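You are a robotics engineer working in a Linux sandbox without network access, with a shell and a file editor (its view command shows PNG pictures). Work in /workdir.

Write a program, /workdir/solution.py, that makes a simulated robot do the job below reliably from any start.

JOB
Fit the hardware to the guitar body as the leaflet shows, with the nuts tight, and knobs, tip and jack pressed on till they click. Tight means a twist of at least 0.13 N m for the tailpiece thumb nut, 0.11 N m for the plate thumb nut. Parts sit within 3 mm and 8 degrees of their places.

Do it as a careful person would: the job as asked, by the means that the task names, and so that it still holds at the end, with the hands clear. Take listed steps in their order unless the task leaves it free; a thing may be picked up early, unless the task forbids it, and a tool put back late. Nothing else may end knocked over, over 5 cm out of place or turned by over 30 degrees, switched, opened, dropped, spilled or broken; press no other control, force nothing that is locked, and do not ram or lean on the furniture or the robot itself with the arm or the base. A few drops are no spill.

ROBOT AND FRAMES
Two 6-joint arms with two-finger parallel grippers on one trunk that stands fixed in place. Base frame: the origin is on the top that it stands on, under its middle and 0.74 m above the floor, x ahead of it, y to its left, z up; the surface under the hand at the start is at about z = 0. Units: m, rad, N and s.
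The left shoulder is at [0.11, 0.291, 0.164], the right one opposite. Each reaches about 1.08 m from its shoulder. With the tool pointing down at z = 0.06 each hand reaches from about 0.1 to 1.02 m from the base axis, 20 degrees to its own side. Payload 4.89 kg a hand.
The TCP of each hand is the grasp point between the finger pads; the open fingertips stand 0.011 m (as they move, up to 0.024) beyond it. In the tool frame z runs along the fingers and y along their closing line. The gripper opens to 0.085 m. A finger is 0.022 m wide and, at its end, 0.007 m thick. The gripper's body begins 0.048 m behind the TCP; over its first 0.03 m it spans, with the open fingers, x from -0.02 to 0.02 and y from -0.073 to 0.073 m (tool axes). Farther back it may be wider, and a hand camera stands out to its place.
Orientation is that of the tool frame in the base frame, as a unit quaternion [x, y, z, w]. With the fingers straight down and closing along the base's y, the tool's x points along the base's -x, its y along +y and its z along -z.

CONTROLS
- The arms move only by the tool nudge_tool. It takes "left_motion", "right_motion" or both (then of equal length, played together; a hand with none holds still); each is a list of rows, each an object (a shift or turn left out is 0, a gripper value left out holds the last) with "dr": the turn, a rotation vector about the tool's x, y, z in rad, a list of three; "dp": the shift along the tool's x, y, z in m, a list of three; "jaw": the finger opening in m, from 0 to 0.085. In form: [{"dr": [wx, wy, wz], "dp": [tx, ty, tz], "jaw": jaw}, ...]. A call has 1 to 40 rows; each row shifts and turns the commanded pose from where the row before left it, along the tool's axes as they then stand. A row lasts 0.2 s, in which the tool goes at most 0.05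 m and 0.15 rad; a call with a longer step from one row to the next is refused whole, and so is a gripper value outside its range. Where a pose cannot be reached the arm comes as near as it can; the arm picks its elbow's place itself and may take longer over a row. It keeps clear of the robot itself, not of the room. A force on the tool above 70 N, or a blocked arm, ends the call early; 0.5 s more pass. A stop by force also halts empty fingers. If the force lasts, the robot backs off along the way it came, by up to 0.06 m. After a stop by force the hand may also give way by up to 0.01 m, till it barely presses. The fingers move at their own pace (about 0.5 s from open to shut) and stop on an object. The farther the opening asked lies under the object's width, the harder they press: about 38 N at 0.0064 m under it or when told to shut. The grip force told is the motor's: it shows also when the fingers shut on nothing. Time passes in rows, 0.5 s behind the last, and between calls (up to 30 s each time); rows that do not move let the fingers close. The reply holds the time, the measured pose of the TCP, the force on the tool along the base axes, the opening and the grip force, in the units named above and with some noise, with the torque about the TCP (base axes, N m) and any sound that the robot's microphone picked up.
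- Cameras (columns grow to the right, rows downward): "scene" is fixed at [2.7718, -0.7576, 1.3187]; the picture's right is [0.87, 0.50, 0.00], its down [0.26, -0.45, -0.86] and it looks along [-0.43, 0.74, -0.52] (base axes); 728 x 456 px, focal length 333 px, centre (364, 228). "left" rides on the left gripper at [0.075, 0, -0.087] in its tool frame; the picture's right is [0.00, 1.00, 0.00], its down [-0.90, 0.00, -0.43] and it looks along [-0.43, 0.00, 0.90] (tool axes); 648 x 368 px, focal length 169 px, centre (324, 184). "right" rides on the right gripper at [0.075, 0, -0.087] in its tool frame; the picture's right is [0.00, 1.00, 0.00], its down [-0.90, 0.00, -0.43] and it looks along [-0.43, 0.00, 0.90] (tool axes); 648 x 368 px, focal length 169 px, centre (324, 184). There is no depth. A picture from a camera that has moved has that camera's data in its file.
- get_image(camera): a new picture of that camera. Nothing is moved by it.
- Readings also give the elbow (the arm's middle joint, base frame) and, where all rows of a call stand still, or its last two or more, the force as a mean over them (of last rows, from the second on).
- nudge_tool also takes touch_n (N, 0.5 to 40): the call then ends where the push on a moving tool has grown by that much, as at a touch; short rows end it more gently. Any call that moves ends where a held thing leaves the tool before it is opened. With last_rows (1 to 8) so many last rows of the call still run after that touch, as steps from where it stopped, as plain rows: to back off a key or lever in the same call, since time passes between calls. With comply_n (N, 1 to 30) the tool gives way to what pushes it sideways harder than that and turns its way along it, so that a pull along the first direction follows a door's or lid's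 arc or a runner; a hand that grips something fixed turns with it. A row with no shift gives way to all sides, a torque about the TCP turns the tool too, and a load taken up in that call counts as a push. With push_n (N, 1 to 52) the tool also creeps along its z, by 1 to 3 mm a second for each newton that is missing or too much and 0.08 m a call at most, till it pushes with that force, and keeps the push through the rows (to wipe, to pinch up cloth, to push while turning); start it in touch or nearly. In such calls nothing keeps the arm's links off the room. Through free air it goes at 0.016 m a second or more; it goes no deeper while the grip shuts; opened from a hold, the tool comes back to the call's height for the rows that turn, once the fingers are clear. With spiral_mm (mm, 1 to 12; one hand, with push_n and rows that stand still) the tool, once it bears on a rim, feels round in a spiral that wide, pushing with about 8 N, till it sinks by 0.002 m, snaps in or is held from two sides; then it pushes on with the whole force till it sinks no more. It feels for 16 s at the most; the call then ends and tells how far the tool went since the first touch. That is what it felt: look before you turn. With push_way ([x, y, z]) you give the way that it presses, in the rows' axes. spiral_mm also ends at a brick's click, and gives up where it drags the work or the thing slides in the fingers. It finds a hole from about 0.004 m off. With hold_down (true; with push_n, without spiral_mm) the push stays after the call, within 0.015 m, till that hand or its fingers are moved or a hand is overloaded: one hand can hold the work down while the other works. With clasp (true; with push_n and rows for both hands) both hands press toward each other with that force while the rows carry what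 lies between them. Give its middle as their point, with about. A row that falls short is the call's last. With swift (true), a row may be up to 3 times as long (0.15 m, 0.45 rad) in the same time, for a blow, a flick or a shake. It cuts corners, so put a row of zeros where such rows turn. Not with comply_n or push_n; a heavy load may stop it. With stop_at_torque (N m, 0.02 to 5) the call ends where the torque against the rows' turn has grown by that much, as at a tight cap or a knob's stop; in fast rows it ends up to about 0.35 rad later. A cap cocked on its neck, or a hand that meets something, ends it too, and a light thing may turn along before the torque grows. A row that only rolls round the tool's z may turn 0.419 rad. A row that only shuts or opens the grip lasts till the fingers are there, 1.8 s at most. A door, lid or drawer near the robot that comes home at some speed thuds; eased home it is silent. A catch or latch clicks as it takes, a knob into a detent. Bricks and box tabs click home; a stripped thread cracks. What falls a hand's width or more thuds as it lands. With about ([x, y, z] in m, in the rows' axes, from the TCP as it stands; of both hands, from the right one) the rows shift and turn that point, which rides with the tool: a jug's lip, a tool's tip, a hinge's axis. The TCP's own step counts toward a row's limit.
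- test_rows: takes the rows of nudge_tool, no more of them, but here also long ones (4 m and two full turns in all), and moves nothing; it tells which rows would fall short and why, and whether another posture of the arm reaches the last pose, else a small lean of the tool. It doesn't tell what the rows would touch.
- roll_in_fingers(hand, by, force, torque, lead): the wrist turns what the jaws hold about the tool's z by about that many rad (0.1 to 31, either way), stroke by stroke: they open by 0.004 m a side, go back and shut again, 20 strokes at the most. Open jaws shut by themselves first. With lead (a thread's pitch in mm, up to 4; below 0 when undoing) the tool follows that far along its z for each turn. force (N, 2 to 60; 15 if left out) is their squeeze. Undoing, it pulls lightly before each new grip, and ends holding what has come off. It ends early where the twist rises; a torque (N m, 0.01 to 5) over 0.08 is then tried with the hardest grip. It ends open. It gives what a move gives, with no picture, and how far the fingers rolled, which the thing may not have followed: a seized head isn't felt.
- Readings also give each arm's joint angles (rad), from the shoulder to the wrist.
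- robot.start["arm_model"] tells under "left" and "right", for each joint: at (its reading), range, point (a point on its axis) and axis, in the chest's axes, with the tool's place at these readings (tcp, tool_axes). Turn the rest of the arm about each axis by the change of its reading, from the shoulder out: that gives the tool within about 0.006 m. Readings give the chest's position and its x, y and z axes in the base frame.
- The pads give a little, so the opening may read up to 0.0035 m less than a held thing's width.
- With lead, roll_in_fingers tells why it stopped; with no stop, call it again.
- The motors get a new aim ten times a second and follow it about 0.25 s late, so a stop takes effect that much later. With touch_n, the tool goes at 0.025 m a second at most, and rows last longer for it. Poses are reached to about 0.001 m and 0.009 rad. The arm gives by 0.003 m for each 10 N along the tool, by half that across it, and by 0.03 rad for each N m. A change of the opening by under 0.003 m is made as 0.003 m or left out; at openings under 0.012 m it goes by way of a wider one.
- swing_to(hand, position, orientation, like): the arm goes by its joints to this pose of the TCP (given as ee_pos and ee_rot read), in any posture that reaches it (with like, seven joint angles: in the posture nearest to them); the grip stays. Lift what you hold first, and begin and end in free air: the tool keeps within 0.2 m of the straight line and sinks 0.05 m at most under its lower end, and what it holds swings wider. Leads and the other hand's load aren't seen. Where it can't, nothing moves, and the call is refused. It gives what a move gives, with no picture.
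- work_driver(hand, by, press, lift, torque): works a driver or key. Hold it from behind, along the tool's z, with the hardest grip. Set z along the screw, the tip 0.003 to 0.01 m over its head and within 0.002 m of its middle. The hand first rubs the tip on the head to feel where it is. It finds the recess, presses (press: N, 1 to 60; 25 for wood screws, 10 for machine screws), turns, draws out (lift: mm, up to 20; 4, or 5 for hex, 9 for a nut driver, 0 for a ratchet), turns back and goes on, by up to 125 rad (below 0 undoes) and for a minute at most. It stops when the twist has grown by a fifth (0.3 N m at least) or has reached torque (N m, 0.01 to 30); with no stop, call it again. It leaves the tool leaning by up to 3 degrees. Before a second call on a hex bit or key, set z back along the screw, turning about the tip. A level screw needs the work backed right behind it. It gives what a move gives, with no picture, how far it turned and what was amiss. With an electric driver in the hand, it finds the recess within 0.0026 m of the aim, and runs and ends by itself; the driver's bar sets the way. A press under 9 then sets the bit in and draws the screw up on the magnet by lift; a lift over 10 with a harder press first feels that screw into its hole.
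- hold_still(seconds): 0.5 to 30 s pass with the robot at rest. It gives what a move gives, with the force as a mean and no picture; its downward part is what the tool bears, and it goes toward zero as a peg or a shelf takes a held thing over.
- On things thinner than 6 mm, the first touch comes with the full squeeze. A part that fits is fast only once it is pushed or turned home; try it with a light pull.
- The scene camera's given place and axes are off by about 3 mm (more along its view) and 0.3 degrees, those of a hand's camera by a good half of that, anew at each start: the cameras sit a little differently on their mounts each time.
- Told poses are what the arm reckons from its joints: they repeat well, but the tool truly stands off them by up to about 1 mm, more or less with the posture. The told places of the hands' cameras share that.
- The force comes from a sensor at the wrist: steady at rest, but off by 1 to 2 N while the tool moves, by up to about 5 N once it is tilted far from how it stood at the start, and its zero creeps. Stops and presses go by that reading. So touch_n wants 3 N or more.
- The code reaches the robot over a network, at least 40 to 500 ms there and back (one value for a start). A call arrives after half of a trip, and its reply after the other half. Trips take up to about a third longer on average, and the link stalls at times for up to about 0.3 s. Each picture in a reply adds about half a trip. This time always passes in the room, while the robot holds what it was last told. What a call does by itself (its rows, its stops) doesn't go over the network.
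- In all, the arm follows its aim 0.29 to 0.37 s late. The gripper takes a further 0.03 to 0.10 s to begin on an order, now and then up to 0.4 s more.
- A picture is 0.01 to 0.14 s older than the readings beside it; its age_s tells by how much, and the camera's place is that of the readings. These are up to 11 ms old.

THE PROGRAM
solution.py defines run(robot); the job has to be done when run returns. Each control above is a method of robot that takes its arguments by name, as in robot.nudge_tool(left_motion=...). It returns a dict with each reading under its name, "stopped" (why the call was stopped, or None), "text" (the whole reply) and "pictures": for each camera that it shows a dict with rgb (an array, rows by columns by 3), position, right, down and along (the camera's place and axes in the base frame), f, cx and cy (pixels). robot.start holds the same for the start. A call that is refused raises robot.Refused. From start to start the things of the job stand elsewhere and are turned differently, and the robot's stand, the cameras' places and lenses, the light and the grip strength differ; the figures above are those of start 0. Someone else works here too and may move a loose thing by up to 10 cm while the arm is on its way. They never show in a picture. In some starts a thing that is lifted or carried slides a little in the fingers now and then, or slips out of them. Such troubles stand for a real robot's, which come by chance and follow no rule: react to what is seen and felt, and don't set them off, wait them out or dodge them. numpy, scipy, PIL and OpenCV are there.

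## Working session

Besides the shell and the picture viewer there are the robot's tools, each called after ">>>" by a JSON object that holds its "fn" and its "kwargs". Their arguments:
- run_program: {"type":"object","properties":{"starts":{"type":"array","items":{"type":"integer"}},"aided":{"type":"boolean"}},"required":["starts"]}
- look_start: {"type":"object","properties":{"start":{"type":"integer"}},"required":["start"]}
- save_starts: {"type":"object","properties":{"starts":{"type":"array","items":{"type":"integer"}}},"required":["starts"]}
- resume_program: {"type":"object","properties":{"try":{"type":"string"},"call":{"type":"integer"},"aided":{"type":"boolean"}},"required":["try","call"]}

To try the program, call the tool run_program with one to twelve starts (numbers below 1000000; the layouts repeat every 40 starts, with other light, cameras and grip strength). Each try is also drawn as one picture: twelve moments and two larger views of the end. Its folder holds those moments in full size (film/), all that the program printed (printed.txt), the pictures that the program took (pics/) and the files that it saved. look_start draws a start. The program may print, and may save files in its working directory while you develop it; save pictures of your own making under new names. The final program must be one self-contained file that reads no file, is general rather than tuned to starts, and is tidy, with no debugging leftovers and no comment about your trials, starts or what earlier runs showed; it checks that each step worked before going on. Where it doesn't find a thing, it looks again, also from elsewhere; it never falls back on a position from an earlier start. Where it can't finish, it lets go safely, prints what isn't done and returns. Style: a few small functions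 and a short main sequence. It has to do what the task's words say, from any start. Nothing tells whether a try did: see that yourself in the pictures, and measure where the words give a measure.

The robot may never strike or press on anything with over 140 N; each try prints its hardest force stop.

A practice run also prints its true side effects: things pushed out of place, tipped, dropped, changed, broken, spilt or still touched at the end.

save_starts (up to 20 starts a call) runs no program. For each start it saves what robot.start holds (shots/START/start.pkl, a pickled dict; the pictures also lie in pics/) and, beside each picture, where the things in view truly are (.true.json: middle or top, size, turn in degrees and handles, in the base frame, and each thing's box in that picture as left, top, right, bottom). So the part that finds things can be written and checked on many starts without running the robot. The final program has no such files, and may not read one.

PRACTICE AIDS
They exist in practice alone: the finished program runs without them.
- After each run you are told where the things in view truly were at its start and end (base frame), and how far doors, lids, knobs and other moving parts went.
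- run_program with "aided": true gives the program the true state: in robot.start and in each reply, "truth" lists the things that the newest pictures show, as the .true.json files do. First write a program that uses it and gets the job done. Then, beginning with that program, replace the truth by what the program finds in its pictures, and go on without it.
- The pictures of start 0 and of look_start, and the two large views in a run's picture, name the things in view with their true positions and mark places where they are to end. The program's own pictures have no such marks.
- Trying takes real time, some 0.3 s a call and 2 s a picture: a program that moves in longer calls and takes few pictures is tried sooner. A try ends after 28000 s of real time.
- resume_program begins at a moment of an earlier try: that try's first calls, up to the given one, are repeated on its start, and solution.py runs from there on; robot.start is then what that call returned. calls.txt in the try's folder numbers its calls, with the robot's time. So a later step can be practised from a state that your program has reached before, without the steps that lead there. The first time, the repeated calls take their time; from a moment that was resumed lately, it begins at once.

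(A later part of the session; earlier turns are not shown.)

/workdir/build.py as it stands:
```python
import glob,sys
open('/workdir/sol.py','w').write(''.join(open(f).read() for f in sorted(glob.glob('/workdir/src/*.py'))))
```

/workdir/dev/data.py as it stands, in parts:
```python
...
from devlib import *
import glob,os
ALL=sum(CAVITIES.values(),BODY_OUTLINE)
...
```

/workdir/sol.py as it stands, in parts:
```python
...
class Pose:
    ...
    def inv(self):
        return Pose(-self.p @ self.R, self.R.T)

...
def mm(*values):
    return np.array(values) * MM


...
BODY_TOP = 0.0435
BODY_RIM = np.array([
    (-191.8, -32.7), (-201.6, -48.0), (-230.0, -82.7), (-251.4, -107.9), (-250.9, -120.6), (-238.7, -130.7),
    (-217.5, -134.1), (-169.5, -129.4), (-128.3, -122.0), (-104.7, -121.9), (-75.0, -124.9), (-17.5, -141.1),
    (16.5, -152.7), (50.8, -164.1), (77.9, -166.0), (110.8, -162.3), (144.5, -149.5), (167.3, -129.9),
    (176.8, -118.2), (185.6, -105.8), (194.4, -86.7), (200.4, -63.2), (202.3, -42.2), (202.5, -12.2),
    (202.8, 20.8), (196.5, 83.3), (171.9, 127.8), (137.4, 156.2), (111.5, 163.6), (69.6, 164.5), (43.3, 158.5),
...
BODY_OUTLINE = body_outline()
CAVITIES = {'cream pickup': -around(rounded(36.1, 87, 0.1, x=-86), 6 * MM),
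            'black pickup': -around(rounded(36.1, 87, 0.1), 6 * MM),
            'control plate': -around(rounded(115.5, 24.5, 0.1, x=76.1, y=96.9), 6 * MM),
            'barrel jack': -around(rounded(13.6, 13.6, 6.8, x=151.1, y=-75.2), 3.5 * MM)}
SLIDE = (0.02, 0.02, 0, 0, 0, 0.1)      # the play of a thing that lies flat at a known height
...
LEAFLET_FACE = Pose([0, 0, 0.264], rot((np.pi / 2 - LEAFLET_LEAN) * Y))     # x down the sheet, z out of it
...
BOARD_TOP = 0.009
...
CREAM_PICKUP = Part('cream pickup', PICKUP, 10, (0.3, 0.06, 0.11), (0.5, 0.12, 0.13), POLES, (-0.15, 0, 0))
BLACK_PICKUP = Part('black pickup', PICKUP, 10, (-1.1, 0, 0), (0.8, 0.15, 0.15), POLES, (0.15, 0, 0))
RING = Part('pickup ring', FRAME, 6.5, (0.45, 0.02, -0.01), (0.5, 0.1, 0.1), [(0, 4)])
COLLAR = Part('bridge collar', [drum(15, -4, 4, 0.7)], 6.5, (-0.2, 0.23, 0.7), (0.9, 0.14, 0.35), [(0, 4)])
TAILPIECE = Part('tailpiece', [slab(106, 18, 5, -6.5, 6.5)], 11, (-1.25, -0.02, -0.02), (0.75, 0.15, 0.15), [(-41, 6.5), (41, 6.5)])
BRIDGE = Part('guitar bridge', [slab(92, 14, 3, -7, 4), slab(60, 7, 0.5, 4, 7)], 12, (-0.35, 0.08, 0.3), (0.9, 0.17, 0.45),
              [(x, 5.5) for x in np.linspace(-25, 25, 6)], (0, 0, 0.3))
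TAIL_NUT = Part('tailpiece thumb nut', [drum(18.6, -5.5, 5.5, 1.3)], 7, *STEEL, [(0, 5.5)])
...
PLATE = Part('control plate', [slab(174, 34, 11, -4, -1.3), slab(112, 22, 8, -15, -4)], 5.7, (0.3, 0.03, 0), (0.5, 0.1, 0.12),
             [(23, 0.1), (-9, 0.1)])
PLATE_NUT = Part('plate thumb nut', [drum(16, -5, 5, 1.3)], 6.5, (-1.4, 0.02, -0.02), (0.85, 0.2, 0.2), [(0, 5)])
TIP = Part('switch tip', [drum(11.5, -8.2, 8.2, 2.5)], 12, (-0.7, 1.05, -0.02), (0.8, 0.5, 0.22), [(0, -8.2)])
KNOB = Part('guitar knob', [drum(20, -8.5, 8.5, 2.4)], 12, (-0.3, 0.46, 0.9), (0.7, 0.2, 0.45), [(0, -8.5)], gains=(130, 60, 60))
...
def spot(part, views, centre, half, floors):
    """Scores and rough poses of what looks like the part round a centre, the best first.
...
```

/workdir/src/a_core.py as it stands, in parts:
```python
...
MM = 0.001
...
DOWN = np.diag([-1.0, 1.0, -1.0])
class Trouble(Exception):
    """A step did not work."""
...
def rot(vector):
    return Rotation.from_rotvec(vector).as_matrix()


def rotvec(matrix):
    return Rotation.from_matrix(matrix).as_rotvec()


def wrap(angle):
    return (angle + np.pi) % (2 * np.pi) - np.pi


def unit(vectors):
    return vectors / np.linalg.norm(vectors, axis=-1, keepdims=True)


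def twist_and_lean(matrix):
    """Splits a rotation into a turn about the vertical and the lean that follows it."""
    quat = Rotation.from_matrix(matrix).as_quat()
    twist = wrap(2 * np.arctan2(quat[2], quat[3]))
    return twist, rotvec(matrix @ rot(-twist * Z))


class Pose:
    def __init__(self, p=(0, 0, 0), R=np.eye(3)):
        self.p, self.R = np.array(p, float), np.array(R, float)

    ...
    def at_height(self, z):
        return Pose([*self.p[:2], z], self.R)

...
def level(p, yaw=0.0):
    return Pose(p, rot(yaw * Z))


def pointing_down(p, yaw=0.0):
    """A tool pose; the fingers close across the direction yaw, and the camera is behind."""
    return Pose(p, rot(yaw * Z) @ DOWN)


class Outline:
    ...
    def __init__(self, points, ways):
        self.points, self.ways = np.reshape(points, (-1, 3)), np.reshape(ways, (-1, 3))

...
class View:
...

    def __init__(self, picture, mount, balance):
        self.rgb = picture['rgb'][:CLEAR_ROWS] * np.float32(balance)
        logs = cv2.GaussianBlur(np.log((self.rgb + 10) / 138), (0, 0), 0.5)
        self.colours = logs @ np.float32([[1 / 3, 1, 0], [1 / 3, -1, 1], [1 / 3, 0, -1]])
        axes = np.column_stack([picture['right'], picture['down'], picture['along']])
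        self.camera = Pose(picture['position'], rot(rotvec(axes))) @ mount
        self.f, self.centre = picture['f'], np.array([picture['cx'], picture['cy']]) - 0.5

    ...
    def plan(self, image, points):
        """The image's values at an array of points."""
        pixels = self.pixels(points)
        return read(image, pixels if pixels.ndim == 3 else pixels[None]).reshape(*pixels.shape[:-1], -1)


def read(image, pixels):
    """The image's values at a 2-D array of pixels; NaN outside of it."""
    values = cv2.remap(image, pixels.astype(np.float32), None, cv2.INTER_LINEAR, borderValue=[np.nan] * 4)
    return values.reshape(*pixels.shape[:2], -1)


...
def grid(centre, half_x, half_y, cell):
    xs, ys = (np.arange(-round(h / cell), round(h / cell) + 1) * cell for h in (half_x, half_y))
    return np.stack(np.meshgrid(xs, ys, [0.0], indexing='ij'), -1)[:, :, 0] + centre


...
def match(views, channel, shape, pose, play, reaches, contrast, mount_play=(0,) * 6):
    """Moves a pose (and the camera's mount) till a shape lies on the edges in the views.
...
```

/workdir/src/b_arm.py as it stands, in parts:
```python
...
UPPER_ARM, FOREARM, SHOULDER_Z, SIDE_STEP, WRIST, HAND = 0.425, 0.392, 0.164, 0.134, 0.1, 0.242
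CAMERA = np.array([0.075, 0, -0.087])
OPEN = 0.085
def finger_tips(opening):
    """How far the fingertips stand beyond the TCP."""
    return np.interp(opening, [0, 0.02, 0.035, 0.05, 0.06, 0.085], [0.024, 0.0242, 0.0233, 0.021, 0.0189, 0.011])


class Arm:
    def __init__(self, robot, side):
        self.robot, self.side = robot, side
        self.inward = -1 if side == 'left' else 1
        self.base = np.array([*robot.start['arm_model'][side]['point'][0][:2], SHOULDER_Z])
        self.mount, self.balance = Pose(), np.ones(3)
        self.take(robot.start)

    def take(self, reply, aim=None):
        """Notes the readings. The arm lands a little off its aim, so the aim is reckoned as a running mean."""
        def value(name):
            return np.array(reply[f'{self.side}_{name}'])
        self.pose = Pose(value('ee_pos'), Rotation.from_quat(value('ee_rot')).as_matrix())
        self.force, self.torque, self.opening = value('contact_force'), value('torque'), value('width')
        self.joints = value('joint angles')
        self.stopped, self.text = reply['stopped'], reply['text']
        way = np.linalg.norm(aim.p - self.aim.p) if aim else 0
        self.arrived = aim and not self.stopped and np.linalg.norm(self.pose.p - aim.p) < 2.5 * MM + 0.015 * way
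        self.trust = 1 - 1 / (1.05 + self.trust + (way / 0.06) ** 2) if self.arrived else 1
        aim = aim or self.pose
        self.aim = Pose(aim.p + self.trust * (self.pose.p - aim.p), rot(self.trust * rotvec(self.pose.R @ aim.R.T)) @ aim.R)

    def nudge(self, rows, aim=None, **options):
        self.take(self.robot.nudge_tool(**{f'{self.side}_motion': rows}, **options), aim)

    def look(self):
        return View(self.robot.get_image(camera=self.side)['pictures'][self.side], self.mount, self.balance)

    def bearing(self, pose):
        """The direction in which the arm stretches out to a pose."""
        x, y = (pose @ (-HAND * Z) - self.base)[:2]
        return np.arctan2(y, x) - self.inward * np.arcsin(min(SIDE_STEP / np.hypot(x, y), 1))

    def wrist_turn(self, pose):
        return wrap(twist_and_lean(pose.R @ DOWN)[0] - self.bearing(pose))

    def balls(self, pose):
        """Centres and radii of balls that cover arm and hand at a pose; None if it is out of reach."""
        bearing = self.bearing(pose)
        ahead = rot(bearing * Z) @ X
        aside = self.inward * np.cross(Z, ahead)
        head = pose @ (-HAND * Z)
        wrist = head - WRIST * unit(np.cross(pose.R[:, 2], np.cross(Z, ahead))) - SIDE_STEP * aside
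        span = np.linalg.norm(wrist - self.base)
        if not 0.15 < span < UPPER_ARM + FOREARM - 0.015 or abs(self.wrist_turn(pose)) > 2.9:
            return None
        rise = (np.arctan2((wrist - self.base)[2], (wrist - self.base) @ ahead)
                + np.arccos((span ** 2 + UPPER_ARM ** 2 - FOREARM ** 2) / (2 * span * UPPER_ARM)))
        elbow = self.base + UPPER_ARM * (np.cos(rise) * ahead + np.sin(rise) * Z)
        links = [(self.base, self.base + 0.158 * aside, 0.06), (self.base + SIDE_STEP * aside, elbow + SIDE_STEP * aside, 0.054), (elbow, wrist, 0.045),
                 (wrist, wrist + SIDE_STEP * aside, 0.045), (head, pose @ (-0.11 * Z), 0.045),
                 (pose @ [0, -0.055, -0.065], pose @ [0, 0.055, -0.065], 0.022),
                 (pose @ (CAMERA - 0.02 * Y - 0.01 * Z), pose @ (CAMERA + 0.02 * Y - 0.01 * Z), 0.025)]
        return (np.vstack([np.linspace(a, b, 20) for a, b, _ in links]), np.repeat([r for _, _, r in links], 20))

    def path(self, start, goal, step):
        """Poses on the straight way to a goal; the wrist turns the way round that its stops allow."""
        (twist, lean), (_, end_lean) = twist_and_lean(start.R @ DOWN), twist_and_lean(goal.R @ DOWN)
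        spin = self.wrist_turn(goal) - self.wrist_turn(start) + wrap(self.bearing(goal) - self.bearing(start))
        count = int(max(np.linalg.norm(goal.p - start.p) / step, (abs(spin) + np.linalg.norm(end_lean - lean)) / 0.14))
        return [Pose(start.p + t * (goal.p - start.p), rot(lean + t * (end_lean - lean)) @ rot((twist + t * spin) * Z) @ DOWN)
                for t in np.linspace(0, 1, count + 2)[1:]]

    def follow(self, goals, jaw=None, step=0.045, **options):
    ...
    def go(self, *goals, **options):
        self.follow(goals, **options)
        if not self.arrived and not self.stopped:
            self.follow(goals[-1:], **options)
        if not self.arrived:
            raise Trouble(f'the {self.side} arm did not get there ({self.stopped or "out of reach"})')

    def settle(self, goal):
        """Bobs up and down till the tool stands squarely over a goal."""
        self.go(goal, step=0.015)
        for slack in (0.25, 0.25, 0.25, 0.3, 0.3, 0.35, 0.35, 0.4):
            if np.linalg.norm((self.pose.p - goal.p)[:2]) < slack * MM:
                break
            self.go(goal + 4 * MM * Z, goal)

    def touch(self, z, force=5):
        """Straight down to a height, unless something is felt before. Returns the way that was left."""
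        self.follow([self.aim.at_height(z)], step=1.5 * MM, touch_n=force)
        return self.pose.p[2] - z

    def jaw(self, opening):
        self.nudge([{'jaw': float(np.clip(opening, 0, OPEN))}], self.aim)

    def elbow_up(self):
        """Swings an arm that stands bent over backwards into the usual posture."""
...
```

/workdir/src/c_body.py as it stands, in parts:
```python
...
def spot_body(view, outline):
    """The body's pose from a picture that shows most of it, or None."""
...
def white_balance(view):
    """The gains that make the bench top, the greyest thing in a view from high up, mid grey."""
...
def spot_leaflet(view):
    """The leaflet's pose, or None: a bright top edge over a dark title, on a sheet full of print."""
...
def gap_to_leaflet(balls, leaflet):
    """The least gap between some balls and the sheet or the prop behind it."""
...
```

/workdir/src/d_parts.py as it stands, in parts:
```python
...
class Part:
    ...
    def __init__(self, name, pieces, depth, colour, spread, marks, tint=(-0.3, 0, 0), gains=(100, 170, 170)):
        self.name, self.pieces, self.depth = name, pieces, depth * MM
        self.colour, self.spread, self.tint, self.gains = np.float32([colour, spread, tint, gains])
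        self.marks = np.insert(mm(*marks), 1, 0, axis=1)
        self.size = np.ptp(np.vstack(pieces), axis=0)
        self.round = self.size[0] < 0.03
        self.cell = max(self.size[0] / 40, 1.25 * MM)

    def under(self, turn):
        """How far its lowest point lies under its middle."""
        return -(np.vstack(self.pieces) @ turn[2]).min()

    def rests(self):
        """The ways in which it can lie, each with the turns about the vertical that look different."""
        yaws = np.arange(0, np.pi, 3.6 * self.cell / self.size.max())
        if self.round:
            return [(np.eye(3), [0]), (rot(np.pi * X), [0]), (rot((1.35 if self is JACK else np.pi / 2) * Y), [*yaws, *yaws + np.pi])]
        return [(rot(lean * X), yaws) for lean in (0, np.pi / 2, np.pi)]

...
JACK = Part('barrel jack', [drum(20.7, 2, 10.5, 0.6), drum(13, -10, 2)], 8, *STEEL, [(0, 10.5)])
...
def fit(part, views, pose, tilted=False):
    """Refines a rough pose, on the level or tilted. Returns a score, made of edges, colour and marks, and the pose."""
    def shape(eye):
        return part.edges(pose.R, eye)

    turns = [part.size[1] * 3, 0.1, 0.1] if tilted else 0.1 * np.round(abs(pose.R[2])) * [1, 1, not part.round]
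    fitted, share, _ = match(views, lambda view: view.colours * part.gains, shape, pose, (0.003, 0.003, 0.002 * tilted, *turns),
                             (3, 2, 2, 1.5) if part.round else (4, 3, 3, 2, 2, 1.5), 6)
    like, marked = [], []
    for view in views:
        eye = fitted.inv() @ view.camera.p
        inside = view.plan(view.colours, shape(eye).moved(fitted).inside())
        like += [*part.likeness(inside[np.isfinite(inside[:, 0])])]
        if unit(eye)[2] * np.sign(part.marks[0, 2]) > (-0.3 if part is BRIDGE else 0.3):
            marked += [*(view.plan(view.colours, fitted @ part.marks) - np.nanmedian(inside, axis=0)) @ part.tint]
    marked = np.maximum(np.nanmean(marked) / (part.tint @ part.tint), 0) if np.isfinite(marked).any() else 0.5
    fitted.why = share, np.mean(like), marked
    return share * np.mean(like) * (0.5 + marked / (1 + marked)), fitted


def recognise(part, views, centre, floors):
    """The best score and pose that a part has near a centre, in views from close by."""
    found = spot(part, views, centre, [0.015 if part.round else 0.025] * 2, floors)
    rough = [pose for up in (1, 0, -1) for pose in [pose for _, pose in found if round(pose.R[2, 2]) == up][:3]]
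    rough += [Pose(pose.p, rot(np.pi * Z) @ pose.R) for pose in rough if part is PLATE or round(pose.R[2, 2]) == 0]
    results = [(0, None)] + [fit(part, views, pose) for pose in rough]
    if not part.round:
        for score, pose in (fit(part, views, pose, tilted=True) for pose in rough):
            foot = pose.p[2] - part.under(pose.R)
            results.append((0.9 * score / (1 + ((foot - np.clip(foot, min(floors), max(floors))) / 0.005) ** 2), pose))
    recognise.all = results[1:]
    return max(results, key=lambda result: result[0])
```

```bash
cd /workdir; sed -i 's/^import glob,os/import glob,os\nPARTS=[v for v in vars(sol).values() if isinstance(v,Part)]/' dev/data.py; export OMP_NUM_THREADS=1; python3 dev/e3.py CREAM_PICKUP BLACK_PICKUP RING TAILPIECE BRIDGE PLATE > /tmp/a.txt & python3 dev/e3.py COLLAR TAIL_NUT JACK PLATE_NUT TIP KNOB; wait; cat /tmp/a.txt
```

```text
start30 switch tip [ 0.5 -1.2 -0.3] tilt 90 90 share 0.89 like 0.82 mark 0.73 score 0.67/0.64
start36 barrel jack [-0.5  1.   0.6] tilt 77 75 share 0.58 like 0.94 mark 0.00 score 0.27/0.26
bridge collar        20 med [-0.03  0.27  0.    0.    0.74  0.95  5.6   0.92  1.61] sd [0.23 0.21 0.   0.  ] min [0.6  0.76 4.4  0.77 1.38]
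tailpiece thumb nut  20 med [ 0.11  0.13 -0.5   0.    0.81  0.98  4.68  1.03  1.81] sd [0.17 0.17 0.   0.  ] min [0.65 0.88 3.29 0.85 1.65]
barrel jack          10 med [ 0.39 -0.41  0.61  2.39  0.59  0.89  2.75  0.63  2.37] sd [0.17 0.38 0.   0.04] min [0.51 0.8  0.   0.27 1.01]
plate thumb nut      20 med [ 0.03 -0.05 -0.    0.    0.8   0.65  3.7   0.65  1.63] sd [0.26 0.09 0.   0.  ] min [0.65 0.56 3.11 0.5  1.37]
guitar knob          25 med [-0.02 -0.09 -0.5   0.    0.91  0.89  0.5   0.67  2.47] sd [0.1  0.09 0.   0.  ] min [0.81 0.86 0.5  0.6  1.92]
switch tip           10 med [-0.15  0.01 -0.28 -0.    0.81  0.82  0.97  0.66  1.35] sd [0.18 0.17 0.   0.  ] min [0.66 0.77 0.5  0.52 1.05]
start10 control plate [-0.8 -0.9  1. ] tilt 10 0 share 0.73 like 0.96 mark 3.23 score 0.80/0.36
start12 tailpiece [-1.2  2.6 -1.7] tilt 9 0 share 0.75 like 0.80 mark 2.74 score 0.66/0.45
start22 black pickup [-2.4  2.4 -9. ] tilt 0 0 share 0.50 like 0.69 mark 1.87 score 0.40/0.38
start25 guitar bridge [-0.5 -1.5  0. ] tilt 0 11 share 0.51 like 0.91 mark 2.08 score 0.55/0.41
cream pickup         11 med [-0.03  0.22  0.    0.    0.74  0.96  2.91  0.8   1.49] sd [0.48 0.64 1.69 2.48] min [0.64 0.75 1.43 0.68 1.31]
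black pickup         12 med [ 0.12  0.56 -2.99  2.33  0.67  0.67  3.53  0.54  1.47] sd [0.6  0.74 1.22 1.93] min [0.5  0.59 1.87 0.4  1.04]
pickup ring          24 med [-0.12 -0.06 -0.    0.    0.81  0.99  2.86  0.88  2.25] sd [0.41 0.83 0.   0.  ] min [0.43 0.85 1.39 0.51 1.2 ]
tailpiece            12 med [ 0.53 -0.45 -0.5   0.    0.73  0.81  3.62  0.72  1.52] sd [0.86 0.9  0.   0.  ] min [0.59 0.73 1.48 0.57 1.29]
guitar bridge        12 med [-0.21 -0.41  0.    0.    0.75  0.91  2.12  0.77  1.56] sd [1.67 0.74 0.   0.  ] min [0.47 0.88 0.84 0.46 1.3 ]
control plate        10 med [0.   0.   0.16 3.18 0.8  0.98 3.08 0.92 1.82] sd [0.   0.   0.23 4.7 ] min [0.73 0.94 2.29 0.8  1.6 ]
```

```bash
cd /workdir; python3 - <<'E'
s=open('src/d_parts.py').read()
s=s.replace("rot((1.35 if self is JACK","rot((1.31 if self is JACK")
s=s.replace("""        self.round = self.size[0] < 0.03
""","""        self.top = np.vstack(pieces)[:, 2].max()
        self.round = self.size[0] < 0.03
""")
s=s.replace("""    turns = [part.size[1] * 3, 0.1, 0.1] if tilted else 0.1 * np.round(abs(pose.R[2])) * [1, 1, not part.round]
""","""    turns = np.multiply([0.1 if part.round else 3 * part.size[1], 0.1, 0.1 * (not part.round)], tilted or np.round(abs(pose.R[2])))
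""")
a=s.index("    results = [(0, None)] + [fit"); b=s.index("    recognise.all")
s=s[:a]+"""    results = [(0, None)] + [fit(part, views, pose) for pose in rough]
    for score, pose in (fit(part, views, pose, tilted=True) for pose in rough if not part.round or round(pose.R[2, 2]) == 0):
        foot = pose.p[2] - part.under(pose.R)
        results.append((0.9 * score / (1 + ((foot - np.clip(foot, min(floors), max(floors))) / 0.005) ** 2), pose))
"""+s[b:]
open('src/d_parts.py','w').write(s)

s=open('src/a_core.py').read()
s=s.replace('''    def __init__(self, picture, mount, balance):
''','''    def __init__(self, picture, mount, balance, zero=0.0):
''').replace("Pose(picture['position'], rot(rotvec(axes))) @ mount","Pose(picture['position'] - zero * Z, rot(rotvec(axes))) @ mount")
open('src/a_core.py','w').write(s)

s=open('src/b_arm.py').read()
s=s.replace("self.mount, self.balance = Pose(), np.ones(3)","self.mount, self.balance, self.zero = Pose(), np.ones(3), 0.0")
s=s.replace("Pose(value('ee_pos'), Rotation","Pose(value('ee_pos') - self.zero * Z, Rotation")
s=s.replace("""        self.force, self.torque, self.opening = value('contact_force'), value('torque'), value('width')
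        self.joints = value('joint angles')
        self.stopped, self.text = reply['stopped'], reply['text']
""","""        self.opening, self.joints = value('width'), value('joint angles')
        self.holding = value('grip_force') > 8 and self.opening > 8 * MM
        self.stopped, self.text = reply['stopped'], reply['text']
""")
s=s.replace("self.mount, self.balance)\n\n    def bearing","self.mount, self.balance, self.zero)\n\n    def bearing")
s=s.replace('''    def wrist_turn(self, pose):
        return wrap(twist_and_lean(pose.R @ DOWN)[0] - self.bearing(pose))
''','''    def wrist_link(self, pose):
        """The direction of the link that carries the hand."""
        return unit(np.cross(pose.R[:, 2], rot(self.bearing(pose) * Z) @ Y))

    def wrist_turn(self, pose):
        x, y, _ = -self.wrist_link(pose) @ pose.R
        return np.arctan2(y, x)
''')
s=s.replace('''        bearing = self.bearing(pose)
        ahead = rot(bearing * Z) @ X
''','''        ahead = rot(self.bearing(pose) * Z) @ X
''')
s=s.replace("wrist = head - WRIST * unit(np.cross(pose.R[:, 2], np.cross(Z, ahead))) - SIDE_STEP * aside","wrist = head - WRIST * self.wrist_link(pose) - SIDE_STEP * aside")
s=s.replace('''        (twist, lean), (_, end_lean) = twist_and_lean(start.R @ DOWN), twist_and_lean(goal.R @ DOWN)
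        spin = self.wrist_turn(goal) - self.wrist_turn(start) + wrap(self.bearing(goal) - self.bearing(start))
''','''        (twist, lean), (end_twist, end_lean) = twist_and_lean(start.R @ DOWN), twist_and_lean(goal.R @ DOWN)
        spin = self.wrist_turn(goal) - self.wrist_turn(start) + wrap(self.bearing(goal) - self.bearing(start))
        spin += wrap(end_twist - twist - spin)
''')
a=s.index("    def touch("); b=s.index("    def jaw(")
s=s[:a]+'''    def touch(self, goal, beyond, way=-Z, force=5):
        """Goes straight on along a way, till a little beyond a goal or till something is felt. Returns how far short
        of the goal it ended."""
        self.follow([self.aim + ((goal.p - self.aim.p) @ way + beyond) * way], step=1.5 * MM, touch_n=force)
        return (goal.p - self.pose.p) @ way

    def push(self, force, rows, **options):
        """Presses along the tool, and says whether a click was heard."""
        self.nudge([{}] * rows, push_n=force, **options)
        return 'snap' in self.text or 'click' in self.text

    def rise(self, height=0.04):
        """Straight up in one row, which also takes back what is left of a push."""
        self.nudge([{'dp': (height * self.pose.R[2]).tolist()}])

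'''+s[b:]
open('src/b_arm.py','w').write(s)
E
grep -h "spiral" runs/026_start0/log.txt runs/02[2-5]_start0/log.txt | cut -c1-520 | sort -u | head -5; grep -h -A3 "'spiral_mm'" runs/026_start0/log.txt | cut -c1-130; grep -h "roll_" runs/026_start0/log.txt | sed -n 2,3p | cut -c1-700; sed -n 1,60p runs/026_start0/solution.py | grep -n -i "dp\|push\|roll" | cut -c1-260
```

```text
# after spiral [ 0.37 -0.63 -0.1 ]
# after spiral [-1.54  0.98  5.6 ]
# after spiral [0.13 1.56 2.3 ]
# after spiral [0.19 1.   7.  ]
# after spiral [0.52 2.32 0.7 ]
12 t1076 nudge l [461.1 371.7  67. ] -89.6 f [0.1 1.4 0.5] w34.0 g38 {'push_n': 10, 'spiral_mm': 3} stopped in row 3 (left hand): 
# after spiral [0.52 2.32 0.7 ]
13 t1077 nudge l [461.  371.7  66.9] -89.6 [-0.5  0.2] f [-0.1  1.5 -0.4] w44.0 g0   
14 t1078 nudge l [460.8 371.5 106.7] -89.6 f [ 0.4  1.7 -0.4] w44.0 g0   
--
216 t1714 nudge l [461.8 322.1  88.8] 90.6 [0.5 0.3] f [0.6 1.3 1.1] w12.0 g37 {'push_n': 10, 'spiral_mm': 3} stopped in row 3 (le
# after spiral [0.19 1.   7.  ]
217 t1716 nudge l [461.8 322.2  88.8] 90.6 [0.5 0.3] f [0.5 1.7 0.5] w22.0 g0   
218 t1717 nudge l [461.5 322.3 129. ] 90.6 [0.5 0.2] f [ 0.1  2.  -0.1] tq [-0.3   0.02 -0.03] w22.0 g0   
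53 t1266 roll_ l [462.6 293.9  71.9] -150.5 [-0.5  1. ] f [-0.2  1.8 -0.2] tq [-0.25 -0.03 -0.02] w24.8 g0 {'by': 31, 'torque': 0.2, 'lead': 0.8}  ['fingers rolled: 18.85', 'strokes: 7']
54 t1300 roll_ l [462.3 294.1  70.9] -0.8 [-0.7  1.3] f [ 0.   2.  -0.2] tq [-0.28  0.    0.  ] w23.9 g0 {'by': 31, 'torque': 0.2, 'lead': 0.8} the twist at the wrist rose to the torque asked for ['fingers rolled: 3.159', 'strokes: 4', 'stopped: the twist at the wrist rose to the torque asked for']
19:            t.roll(by=31,torque=0.2,lead=1.0 if u else 0.8); S.say('over seat',((L.pose.p-g.p)*1e3).round(2))
23:        L.jaw(0.026); L.nudge([{'dp':[0,0,-0.04]}]); t.feel(u,97,13,7)
29:        if L.pose.p[2]-g.p[2]>0.012: L.nudge([{}]*3,push_n=10,spiral_mm=3); S.say('after spiral',((L.pose.p-g.p)*1e3).round(2))
33:            L.nudge([{}]*8,push_n=f); S.say('push',f,((L.pose.p-g.p)*1e3).round(2),L.force)
35:        L.nudge([{'dp':[0,0,-0.05]}]); t.feel(u,97,23,0,np.pi/2)
```

```bash
cd /workdir; python3 - <<'E'
s=open('src/b_arm.py').read()
s=s.replace("""and says whether a click was heard.""","""and says whether a snap was heard.""").replace("return 'snap' in self.text or 'click' in self.text","return 'snap' in self.text.partition('heard')[2]")
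open('src/b_arm.py','w').write(s)
E
cat > src/e_bench.py <<'E'


# ---------------------------------------------------------------- the bench

TRAVEL_Z = {'left': 0.12, 'right': 0.2}
REST = {'left': pointing_down([0.47, 0.44, 0.62]), 'right': pointing_down([0.45, -0.7, 0.4], -0.5)}
STAGE = {'left': level(mm(172, 5, 0)), 'right': level(mm(-75, 88, 0))}      # bare spots on the body to lay a part on
LEAFLET_GRIP = LEAFLET_FACE @ Pose([0.015, -0.11, -0.002], np.column_stack([-Y, -Z, X]))


def above(point, z, yaw=0.0):
    """The tool pose that puts the camera over a point."""
    return pointing_down([*point[:2], z], yaw) @ Pose(-CAMERA[0] * X)


class Bench:
    """The two arms, and what is known about the things on the bench."""

    def __init__(self, robot):
        self.left, self.right = Arm(robot, 'left'), Arm(robot, 'right')
        self.body = self.leaflet = self.leaflet_home = None
        self.surveys, self.emptied, self.fitted = {}, [], []

    def can_reach(self, arm, pose, leaflet=None, gap=0.008):
        balls = arm.balls(pose)
        return balls is not None and gap_to_leaflet(balls, leaflet or self.leaflet) > gap

    def travel(self, arm, goal, jaw=None):
        """Up, across and down to a pose, once the other arm is out of the way."""
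        if goal is not REST[arm.side]:
            self.rest(self.right if arm is self.left else self.left)
        height, way = TRAVEL_Z[arm.side], [goal]
        if np.linalg.norm((goal.p - arm.pose.p)[:2]) > 0.01 or np.linalg.norm(goal.R - arm.pose.R) > 0.15:
            way = [pose.at_height(height) for pose in (arm.pose, goal) if pose.p[2] < height - 0.01] + way
        arm.go(*way, jaw=jaw)

    def rest(self, arm):
        if np.linalg.norm(arm.pose.p - REST[arm.side].p) > 0.02:
            self.travel(arm, REST[arm.side])

    def view(self, arm, pose):
        self.travel(arm, pose, jaw=None if arm.holding else OPEN)
        return arm.look()

    def choose(self, arm, options):
        """The first list of poses that the arm can take; the leaflet is slid aside if it is in the way of all."""
        for place in [self.leaflet] + [level([0.19, y, 0]) for y in (0.02, 0.08, 0.15, 0.22, 0.3)]:
            for poses in options:
                if all(self.can_reach(arm, pose, place, 0.008 if place is self.leaflet else 0.014) for pose in poses):
                    if place is not self.leaflet:
                        self.slide_leaflet(place)
                    return poses
        raise Trouble(f'a place is out of reach of the {arm.side} arm')

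    def find_leaflet(self):
        """Looks till the leaflet is seen from straight ahead."""
        y = self.leaflet.p[1] if self.leaflet else 0.22
        for other_y in (0.35, 0.1, 0.28, 0.16, 0.05):
            y = max(y, 0.06)
            seen = spot_leaflet(self.view(self.left, Pose([0.42, y, 0.4], rot(0.45 * Y) @ DOWN)))
            if seen and abs(seen.p[1] - y) < 0.08:
                self.leaflet, self.leaflet_home = seen, self.leaflet_home or seen
                return
            y = seen.p[1] if seen else other_y
        raise Trouble('the leaflet was not found')

    def slide_leaflet(self, goal):
        arm, back = self.left, Pose(-0.07 * Z)
        for _ in range(4):
            self.find_leaflet()
            if np.linalg.norm(self.leaflet.p - goal.p) < 0.02 and abs(self.leaflet.yaw - goal.yaw) < 0.1:
                return
            grip, put = self.leaflet @ LEAFLET_GRIP, goal @ LEAFLET_GRIP
            arm.go(pointing_down(grip.p + [0.08, 0, 0.13], np.pi / 2), grip @ back, jaw=0.06)
            arm.go(grip, step=0.02)
            arm.jaw(0)
            if arm.opening > 1.5 * MM:
                put = put + (arm.pose.p - grip.p)
                arm.follow([arm.pose + 5 * MM * Z, put + 5 * MM * Z, put + 2 * MM * Z], step=0.016)
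                self.leaflet = (arm.pose @ LEAFLET_GRIP.inv()).at_height(0)
            arm.jaw(0.06)
            arm.go(arm.pose @ back, pointing_down(arm.pose.p + [0.08, 0, 0.13], np.pi / 2))
        raise Trouble('the leaflet could not be slid')

    def body_edges(self):
        covered = [seat.part.name for seat in self.fitted]
        return sum((edges for name, edges in CAVITIES.items() if name not in covered), BODY_OUTLINE)

    def find_body(self):
        for x, y in ((0.6, 0.24), (0.55, 0.36), (0.55, 0.12)):
            view = self.view(self.left, pointing_down([x, y, 0.36]))
            seen = spot_body(view, self.body_edges())
            if seen:
                self.body = seen
                return view
        raise Trouble('the guitar body was not found')

    def track_body(self):
        """Measures the body's pose anew: it gives a little under a push, and someone may move it."""
        for _ in range(3):
            view = self.view(self.left, above(self.body @ mm(40, 20, 0), BODY_TOP + 0.09, self.body.yaw - np.pi / 2))
            pose, share, _ = match([view], blueness, lambda eye: self.body_edges(), self.body, SLIDE, (5, 3, 2, 2), 12)
            if share > 0.6:
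                self.body = pose
                return
            self.find_body()
        raise Trouble('the guitar body could not be measured')

    def feel(self, point, yaw, opening=0.0):
        """Touches down on a point. Returns how much higher it lies than was thought, and leaves the fingers there."""
        goal = pointing_down(point + finger_tips(opening) * Z, yaw)
        self.travel(self.left, goal + 0.012 * Z, jaw=opening)
        return self.left.touch(goal, 4 * MM)

    def calibrate(self):
        """Works out the left arm's zero of height from a touch, and its camera's seat from views of the body."""
        arm = self.left
        for _ in range(3):
            arm.balance *= white_balance(self.find_body())
            off = self.feel(self.body @ STAGE['left'].p, 0)
            arm.zero += off * (abs(off) < 3.5 * MM)
            arm.rise()
            views = [self.view(arm, pointing_down(self.body @ mm(u, v, z), self.body.yaw + np.radians(turn)))
                     for u, v, z, turn in ((30, 10, 100, -90), (30, 30, 60, -180), (30, 40, 100, -45),
                                           (0, 30, 60, 0), (30, 60, 60, 50), (30, 20, 50, -90))]
            body, share, mount = match(views, blueness, lambda eye: self.body_edges(), self.body, SLIDE, (7, 4, 2, 2), 12,
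                                       (0.002, 0.002, 0.003, 0.004, 0.004, 0.004))
            if share > 0.8 and abs(off) < 3.5 * MM:
                self.body, arm.mount = body, arm.mount @ mount
                return
        raise Trouble('the camera could not be calibrated')

    def prepare(self):
        for arm in (self.right, self.left):
            arm.go(arm.pose.at_height(0.42), jaw=OPEN)
            arm.elbow_up()
            arm.go(REST[arm.side])
        self.find_leaflet()
        self.calibrate()
        self.right.balance = white_balance(self.view(self.right, pointing_down([0.6, self.body.p[1] - 0.2, 0.36])))

    def floors(self, point):
        """The heights at which a part may lie near a point: on the bench, on a board, or on or in the body."""
        inside = cv2.pointPolygonTest(np.float32(BODY_RIM), tuple((self.body.inv() @ point)[:2]), True)
        return [0, BOARD_TOP] * (inside < 0.02) + [*BODY_TOP + mm(0, -15.6, 10)] * (inside > -0.01)
E
cat > src/f_find.py <<'E'


# ---------------------------------------------------------------- finding a part

LOOK_Z = {'left': 0.09, 'right': 0.13}
SURVEY_Z = {'left': 0.16, 'right': 0.2}


def arm_for(bench, point):
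    return bench.right if point[1] < bench.body.p[1] - 0.2 else bench.left


def look_height(bench, arm, point):
    return max(LOOK_Z[arm.side], max(bench.floors(point)) + 0.07)


def survey(bench, centre, half):
    """Views of an area from above."""
    arm = arm_for(bench, centre)
    xs, ys = (np.linspace(0.13 - h, h - 0.13, int(h / 0.095)) if h > 0.19 else [-0.03, 0.03] for h in half)
    spots = [centre + [x, y, 0] for row, y in enumerate(ys) for x in xs[::(-1) ** row]]
    poses = [above(p, SURVEY_Z[arm.side] + (min(bench.floors(centre)) > 0) * BODY_TOP) for p in spots]
    poses = [pose for pose in poses if arm.balls(pose)]
    if sum(bench.can_reach(arm, pose) for pose in poses) < 0.8 * len(poses):
        bench.choose(arm, [poses])
    return [bench.view(arm, pose) for pose in poses if bench.can_reach(arm, pose)]


def sightings(bench, part, views, centre, half, taken):
    """Places in an area where the views show something like the part, the likeliest first."""
    floors = (0, BOARD_TOP, BODY_TOP) if abs(centre[1] - bench.body.p[1]) < 0.3 else (0, BOARD_TOP)
    taken = taken + [bench.body @ seat.pose.p for seat in bench.fitted if seat.part.round == part.round]
    places = []
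    for _, pose in spot(part, views, centre, half, floors) if views else []:
        grounded = abs(np.subtract(bench.floors(pose.p), pose.p[2] - part.under(pose.R))).min() < MM
        if grounded and all(np.linalg.norm((pose.p - p)[:2]) > 0.014 for p in taken + [other.p for other in places]):
            places.append(pose)
    return places


def candidates(bench, part, last):
    """Rough poses at which to look for a part: where it was last, where its kind is laid out, then everywhere."""
    if last:
        yield last
        bench.track_body()
        centre, half = last.p * [1, 1, 0], (0.12, 0.12)
        yield from sightings(bench, part, survey(bench, centre, half), centre, half, [])[:3]
    home, away = (-0.38, 0.35) if part in (CREAM_PICKUP, BLACK_PICKUP, RING, TAILPIECE, BRIDGE) else (0.35, -0.38)
    half = (0.29, 0.21)
    if home in bench.surveys:
        yield from sightings(bench, part, *bench.surveys[home], half, bench.emptied)[:8 if part is JACK else 3]
    for side in (home, 0, away):
        if side in bench.surveys or side != home:
            bench.track_body()
        centre = np.array([0.56, bench.body.p[1] + side, 0])
        bench.surveys[side] = survey(bench, centre, half), centre
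        yield from sightings(bench, part, *bench.surveys[side], half, [])[:12 if side == home else 5]


def view_pair(bench, arm, point, yaw, shift):
    """Two views from either side of a point, with the pictures' long side along yaw if the arm can reach that."""
    yaws = [a for turn in (2, 1, 3, 0) for a in sorted(wrap(yaw + turn * np.pi / 4 + np.array([0, np.pi])), key=abs)]
    options = [[above(point, look_height(bench, arm, point), a) @ Pose(0.01 * X + side * shift) for side in (1, -1)] for a in yaws]
    return [bench.view(arm, pose) for pose in bench.choose(arm, options)]


def inspect(bench, part, rough):
    """Looks closely at a place. Returns the pose of the part that lies there, or None."""
    arm, floors = arm_for(bench, rough.p), bench.floors(rough.p)
    views = view_pair(bench, arm, rough.p, np.pi / 2 if part.round else rough.yaw, mm(25, 50, 0))
    score, pose = recognise(part, views, rough.p, floors)
    if score > 0.2 and part.round and abs(pose.R[2, 2]) < 0.7:
        views += view_pair(bench, arm, pose.p, np.arctan2(pose.R[1, 2], pose.R[0, 2]), mm(0, 110, 0))
        score, pose = recognise(part, views, pose.p, floors)
    return pose if score > 0.33 else None


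def find(bench, part, last):
    for rough in candidates(bench, part, last):
        try:
            pose = inspect(bench, part, rough)
        except Trouble:
            continue
        if pose:
            return pose
    raise Trouble(f'no loose {part.name} was found')


def measure(bench, part, pose):
    """The exact pose of a part that stands on the level, and the view from straight above that gave it."""
    floor = min(bench.floors(pose.p), key=lambda z: abs(pose.p[2] - part.under(pose.R) - z))
    pose = level([*pose.p[:2], floor + part.under(np.eye(3))], pose.yaw)
    yaws = [0, 1, -1] if part.round else sorted(wrap(pose.yaw + np.array([1, -1]) * np.pi / 2), key=abs)
    options = [[above(pose.p, look_height(bench, bench.left, pose.p), yaw)] for yaw in yaws]
    view = bench.view(bench.left, *bench.choose(bench.left, options))
    score, pose = fit(part, [view], pose)
    if score < 0.3:
        raise Trouble(f'the {part.name} is no longer where it was seen')
    return pose, view


def clear_yaws(part, pose, view):
    """Directions in which to take a round part, those with the barest ground for the fingers first."""
    yaws = np.radians(np.arange(-90, 90, 15))
    finger = grid([0, part.size[1] / 2 + 0.013, 0], 0.013, 0.008, 0.002).reshape(-1, 3)
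    ground = np.array([view.plan(view.colours, level(pose.p, yaw) @ np.vstack([finger, -finger])) for yaw in yaws])
    odd = np.linalg.norm((ground - np.nanmedian(ground, axis=(0, 1))) * [1, 2, 2], axis=2)
    return yaws[np.argsort(np.nan_to_num(np.clip(odd - 0.4, 0, 0.5)).mean(axis=1) + 0.003 * abs(yaws))]
E
cat > src/g_fit.py <<'E'


# ---------------------------------------------------------------- handling a part

def footing(part, pose):
    """Frames that lie square with a part, with z up and x along it (towards its top, if it is round and lies)."""
    if not part.round:
        turn = max((pose.R @ rot(quarter * np.pi / 2 * X) for quarter in range(4)), key=lambda R: R[2, 2])
    elif abs(pose.R[2, 2]) > 0.7:
        return [level(pose.p, yaw) for yaw in (0, 0.8, -0.8, 1.57)]
    else:
        across = unit(np.cross(Z, pose.R[:, 2]))
        turn = np.column_stack([pose.R[:, 2], across, np.cross(pose.R[:, 2], across)])
    return [Pose(pose.p, turn @ rot(yaw * Z)) for yaw in (0, np.pi)]


def grip_on(corners, tips, lean=0.0):
    """The tool pose that has its fingertips at a point between the sides of some corners."""
    return Pose(tips, rot(-lean * Y) @ DOWN) @ Pose(-finger_tips(np.ptp(corners[:, 1])) * Z)


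def relaying(bench, arm, part, pose):
    """Pairs of tool poses that take a part and lay it on the arm's stage, those that turn it towards upright first.

    A round part is taken with the hand leaning a little and put down with the hand almost level. A long one is taken
    by its upper edge and put down on its lower edge, past the point at which it topples.
    """
    stage, turning, plain = bench.body @ STAGE[arm.side], [], []
    for frame in footing(part, pose):
        held = frame.inv() @ pose
        corners = held @ np.vstack(part.pieces)
        low, high, up = corners.min(axis=0), corners.max(axis=0), held.R[:, 2]

        def laid(grip, turn):
            return [frame @ grip, stage @ Pose(-(corners @ turn[2]).min() * Z, turn) @ grip]

        tips = high[2] - part.depth if up[2] > 0.7 else low[2] + 2 * MM
        plain.append(laid(grip_on(corners, tips * Z), rot((arm is bench.left and not part.round) * -np.pi / 2 * Z)))
        if arm is bench.left and part.round and up[2] < 0.7 and up[0] < 0.7:
            grip = grip_on(corners, [high[0] - 12 * MM, 0, low[2] + 4 * MM], np.radians(15))
            turning += [laid(grip, rot(yaw * Z) @ rot(np.pi / 2 * Y)) for yaw in np.radians([-10, -25, -40])]
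        if arm is bench.left and not part.round and up[2] < 0.7:
            turns = [rot(np.radians(60) * Y) @ rot(side * np.pi / 2 * Z) for side in (-1, 1)]
            turning += [laid(grip_on(corners, (high[2] - 6 * MM) * Z), turn) for turn in turns if turn[2] @ up > -0.7]
    return sorted(turning, key=lambda poses: abs(arm.wrist_turn(poses[1])) > 1.6) + sorted(plain, key=lambda poses: abs(arm.wrist_turn(poses[0])))


def grasp(bench, arm, part, pose, goal):
    """Closes the fingers on a part at a tool pose, and lifts it clear."""
    width = np.ptp((goal.inv() @ pose @ np.vstack(part.pieces))[:, 1])
    bench.travel(arm, goal @ Pose(-0.035 * Z), jaw=width + (9 if part.round else 14) * MM)
    arm.go(goal @ Pose(-0.014 * Z), step=0.015)
    arm.touch(goal, 0, way=goal.R[:, 2])
    arm.jaw(0)
    if not -3.5 * MM < arm.opening - width < 2 * MM:
        arm.jaw(arm.opening + 0.01)
        raise Trouble(f'the fingers did not close on the {part.name}')
    bench.emptied.append(pose.p)
    taken = arm.pose
    arm.go(arm.aim + 0.02 * Z, step=0.01)
    return taken


def release(arm):
    arm.jaw(arm.opening + 0.009)
    arm.rise()


def put_down(bench, arm, goal):
    bench.travel(arm, goal + 0.015 * Z)
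    arm.touch(goal, 0.05)
    if arm.pose.R[2, 2] > -0.7 and abs(arm.pose.R[2, 1]) > 0.5:
        arm.go(arm.aim + 3 * MM * Z, jaw=arm.opening + 7 * MM, step=MM)
        arm.go(arm.aim @ Pose(-0.03 * Z), step=0.01)
    release(arm)


def relay(bench, part, pose):
    """Moves a part to a stage, upright or nearer to upright than it was. Returns where it should lie now."""
    arm = arm_for(bench, pose.p)
    take, put = bench.choose(arm, relaying(bench, arm, part, pose))
    grasp(bench, arm, part, pose, take)
    put_down(bench, arm, put)
    return put @ take.inv() @ pose


def let_go(bench):
    """Lays down whatever a hand still holds. Returns the place where the busy hand was last, if it was low."""
    for arm in (bench.left, bench.right):
        if arm.holding:
            arm.rise()
            stage = bench.body @ STAGE[arm.side] @ level(0.04 * Z, (arm is bench.left) * -np.pi / 2)
            put_down(bench, arm, pointing_down(stage.p, stage.yaw))
            return stage
        if arm.pose.p[2] < 0.25:
            place = Pose(arm.pose.p, arm.pose.R @ DOWN)
            arm.rise()
            return place


# ---------------------------------------------------------------- fitting

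def insert(bench, seat, pose):
    """Takes a part that stands upright and lowers it onto its seat. It is still held afterwards."""
    arm, part = bench.left, seat.part
    pose, view = measure(bench, part, pose)
    grip = grip_on(np.vstack(part.pieces), (part.top - part.depth) * Z)
    frames = [level(pose.p, yaw) for yaw in clear_yaws(part, pose, view)] if part.round else footing(part, pose)
    options = [[frame @ grip, bench.body @ seat.pose @ level(0 * Z, turn) @ grip] for frame in frames
               for turn in ([frame.yaw - pose.yaw] if part is PLATE else [0, np.pi])]
    options.sort(key=lambda poses: sum(abs(arm.wrist_turn(p)) > 2 for p in poses))
    take, put = bench.choose(arm, options)
    put = bench.body.inv() @ put
    put = put @ Pose((take.inv() @ grasp(bench, arm, part, pose, take).p) * [1, 0, 1])
    bench.track_body()
    put = bench.body @ put
    bench.travel(arm, put + (seat.rise + 0.02) * Z)
    arm.settle(put + (seat.rise + 6 * MM) * Z)
    short = arm.touch(put, 3 * MM)
    if short > seat.rise - 1.5 * MM:
        arm.push(10, 3, spiral_mm=3)
    elif short > MM:
        arm.touch(put, 3 * MM, force=10)
    if not arm.holding or not seat.home - seat.landing - 2 * MM < arm.pose.p[2] - put.p[2] < 1.5 * MM:
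        raise Trouble(f'the {part.name} did not go onto its seat')


def feel_top(bench, seat):
    """How far the part on a seat stands above its home."""
    pose = bench.body @ seat.pose
    yaw = min(wrap(pose.yaw + np.array([0, np.pi])), key=abs)
    return bench.feel(pose.at_height(BODY_TOP + seat.home).p, yaw, seat.probe)


def leave(bench, seat):
    release(bench.left)
    bench.track_body()


def press(bench, seat):
    """Presses a part harder and harder till it clicks."""
    leave(bench, seat)
    if feel_top(bench, seat) > -2 * MM:
        any(bench.left.push(force, 8) for force in (15, 25, 35, 45, 52))
    bench.left.rise()
    bench.track_body()


def screw(bench, seat):
    """Runs a nut down till it is tight, and tries it with a twist."""
    arm, lowest = bench.left, bench.left.pose.p[2] + seat.home - seat.landing + MM
    for _ in range(7):
        arm.take(arm.robot.roll_in_fingers(hand='left', by=31, torque=0.2, lead=0.8))
        stopped = arm.stopped
        arm.go(pointing_down([*arm.pose.p[:2], max(arm.pose.p[2], lowest)], twist_and_lean(arm.pose.R @ DOWN)[0]))
        if stopped:
            arm.jaw(0)
            arm.nudge([{'dr': [0, 0, 0.05]}] * 6, stop_at_torque=0.15)
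            if arm.stopped:
                return leave(bench, seat)
    release(arm)
    raise Trouble(f'the {seat.part.name} did not get tight')


class Seat:
    """Where a part goes, from measures in mm in the body's frame.

    Its top lands at the height landing and ends at home; it meets the rim of its seat by rise above its landing.
    The fingers reach its top with the opening probe.
    """

    def __init__(self, part, u, v, yaw, rise, landing, home=None, finish=leave, probe=0):
        self.part, self.finish = part, finish
        self.rise, self.landing, self.home, self.probe = mm(rise, landing, home or landing, probe)
        self.pose = level(mm(u, v, landing) - part.top * Z, np.radians(yaw))


SEATS = [Seat(CREAM_PICKUP, -86, 0, 90, 15.6, 12.4),
         Seat(BLACK_PICKUP, 0, 0, 90, 15.6, 12.4),
         *(Seat(RING, u, 0, 90, 12.4, 8.2, probe=39) for u in (0, -86)),
         *(Seat(COLLAR, 46, v, 0, 21, 8.2, probe=7) for v in (-37, 37)),
         Seat(TAILPIECE, 96, 0, 90, 22.5, 16.2),
         Seat(BRIDGE, 46, 0, 90, 13, 22),
         *(Seat(TAIL_NUT, 96, v, 90, 3.5, 33.2, 27.5, screw) for v in (-41, 41)),
         Seat(JACK, 151.1, -75.2, 90, 6.2, 14.3, 9.4, press),
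         Seat(PLATE, 76, 97, 180, 8, 5.7, 2.7, probe=16),
         *(Seat(PLATE_NUT, u, 97, 0, 3.4, 17.6, 12.8, screw) for u in (0, 152)),
         Seat(TIP, 28, 97, 0, 5.5, 30.4, 24.6, press),
         *(Seat(KNOB, u, 97, 0, 11, 23.9, 22.6, press) for u in (56, 88, 120))]


def stands_ready(bench, part, pose):
    """Whether the left hand can fit a part from where it is."""
    return arm_for(bench, pose.p) is bench.left and pose.R[2, 2] > np.cos(np.radians(13))


def fit_part(bench, seat):
    """Finds, fits and checks one part, and begins anew where that fails."""
    last = None
    for _ in range(9):
        pose = find(bench, seat.part, last)
        try:
            if not stands_ready(bench, seat.part, pose):
                last = relay(bench, seat.part, pose)
                continue
            insert(bench, seat, pose)
            seat.finish(bench, seat)
            proud = feel_top(bench, seat)
            bench.left.rise()
            if abs(proud) < MM:
                return bench.fitted.append(seat)
            last = bench.body @ seat.pose
            if proud > 0:
                last = relay(bench, seat.part, last + (seat.home + proud - seat.landing) * Z)
        except Trouble as trouble:
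            print(f'Trying again: {trouble}.')
            last = let_go(bench)
    raise Trouble(f'the {seat.part.name} could not be fitted')


def tidy_up(bench):
    let_go(bench)
    if bench.leaflet:
        bench.slide_leaflet(bench.leaflet_home)
    bench.rest(bench.left)
    bench.rest(bench.right)


def run(robot):
    bench = Bench(robot)
    try:
        bench.prepare()
        for seat in SEATS:
            fit_part(bench, seat)
    except Trouble as trouble:
        print(f'Stopped: {trouble}.')
    try:
        tidy_up(bench)
    except Trouble as trouble:
        print(f'Not tidied up: {trouble}.')
    missing = [seat.part.name for seat in SEATS if seat not in bench.fitted]
    print(f'Not fitted: {", ".join(missing)}.' if missing else 'All parts are fitted and checked.')
E
python3 build.py; python3 -c "import sol"
```

```text
(no output)
```

```bash
cd /workdir; df -h /workdir | tail -1; du -sh runs runs/027_start10; ls runs/027_start10/pics | sed -n '1,8p;$p'; ls runs/027_start10/pics | wc -l; cat runs/027_start10/pics/*_left.json | head -c 700; echo; grep picture runs/027_start10/log.txt | sed -n '1,3p;$p'; head -12 runs/027_start10/calls.txt | cut -c1-150
```

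```text
/dev/vda        252G  3.6G   78G   5% /
1.8G	runs
000_left.json
000_left.png
000_right.json
000_right.png
000_scene.json
000_scene.png
007_left.json
007_left.png
186_left.png
144
{"position": [0.3864, 0.4744, 0.4459], "right": [0.007, 1.0, 0.0026], "down": [0.9033, -0.0074, 0.4289], "along": [0.4289, -0.0006, -0.9033], "f": 168.7, "cx": 324.0, "cy": 184.0, "age_s": 0.025}{"position": [0.3748, 0.2173, 0.5071], "right": [-0.0011, 1.0, 0.0025], "down": [0.99, 0.0008, 0.1408], "along": [0.1408, 0.0026, -0.99], "f": 168.7, "cx": 324.0, "cy": 184.0, "age_s": 0.046}{"position": [0.5254, 0.2404, 0.4475], "right": [-0.0028, 1.0, -0.0083], "down": [0.9033, 0.0062, 0.429], "along": [0.429, -0.0062, -0.9033], "f": 168.7, "cx": 324.0, "cy": 184.0, "age_s": 0.048}{"position": [0.5409, 0.2787, 0.2307], "right": [-0.0129, 0.9999, 0.0034], "down": [0.9013, 0.0102, 0.4332], "along": [
6 picture 0 left leaflet
8 picture 1 left body
10 picture 2 left calib
158 picture 68 left leaflet
1 1.5 s nudge_tool
2 4.5 s nudge_tool
3 5.7 s nudge_tool
4 7.4 s nudge_tool
5 9.8 s nudge_tool
6 10.0 s get_image
7 13.3 s nudge_tool
8 13.4 s get_image
9 16.4 s nudge_tool
10 16.5 s get_image
11 19.9 s nudge_tool
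12 20.0 s get_image
```

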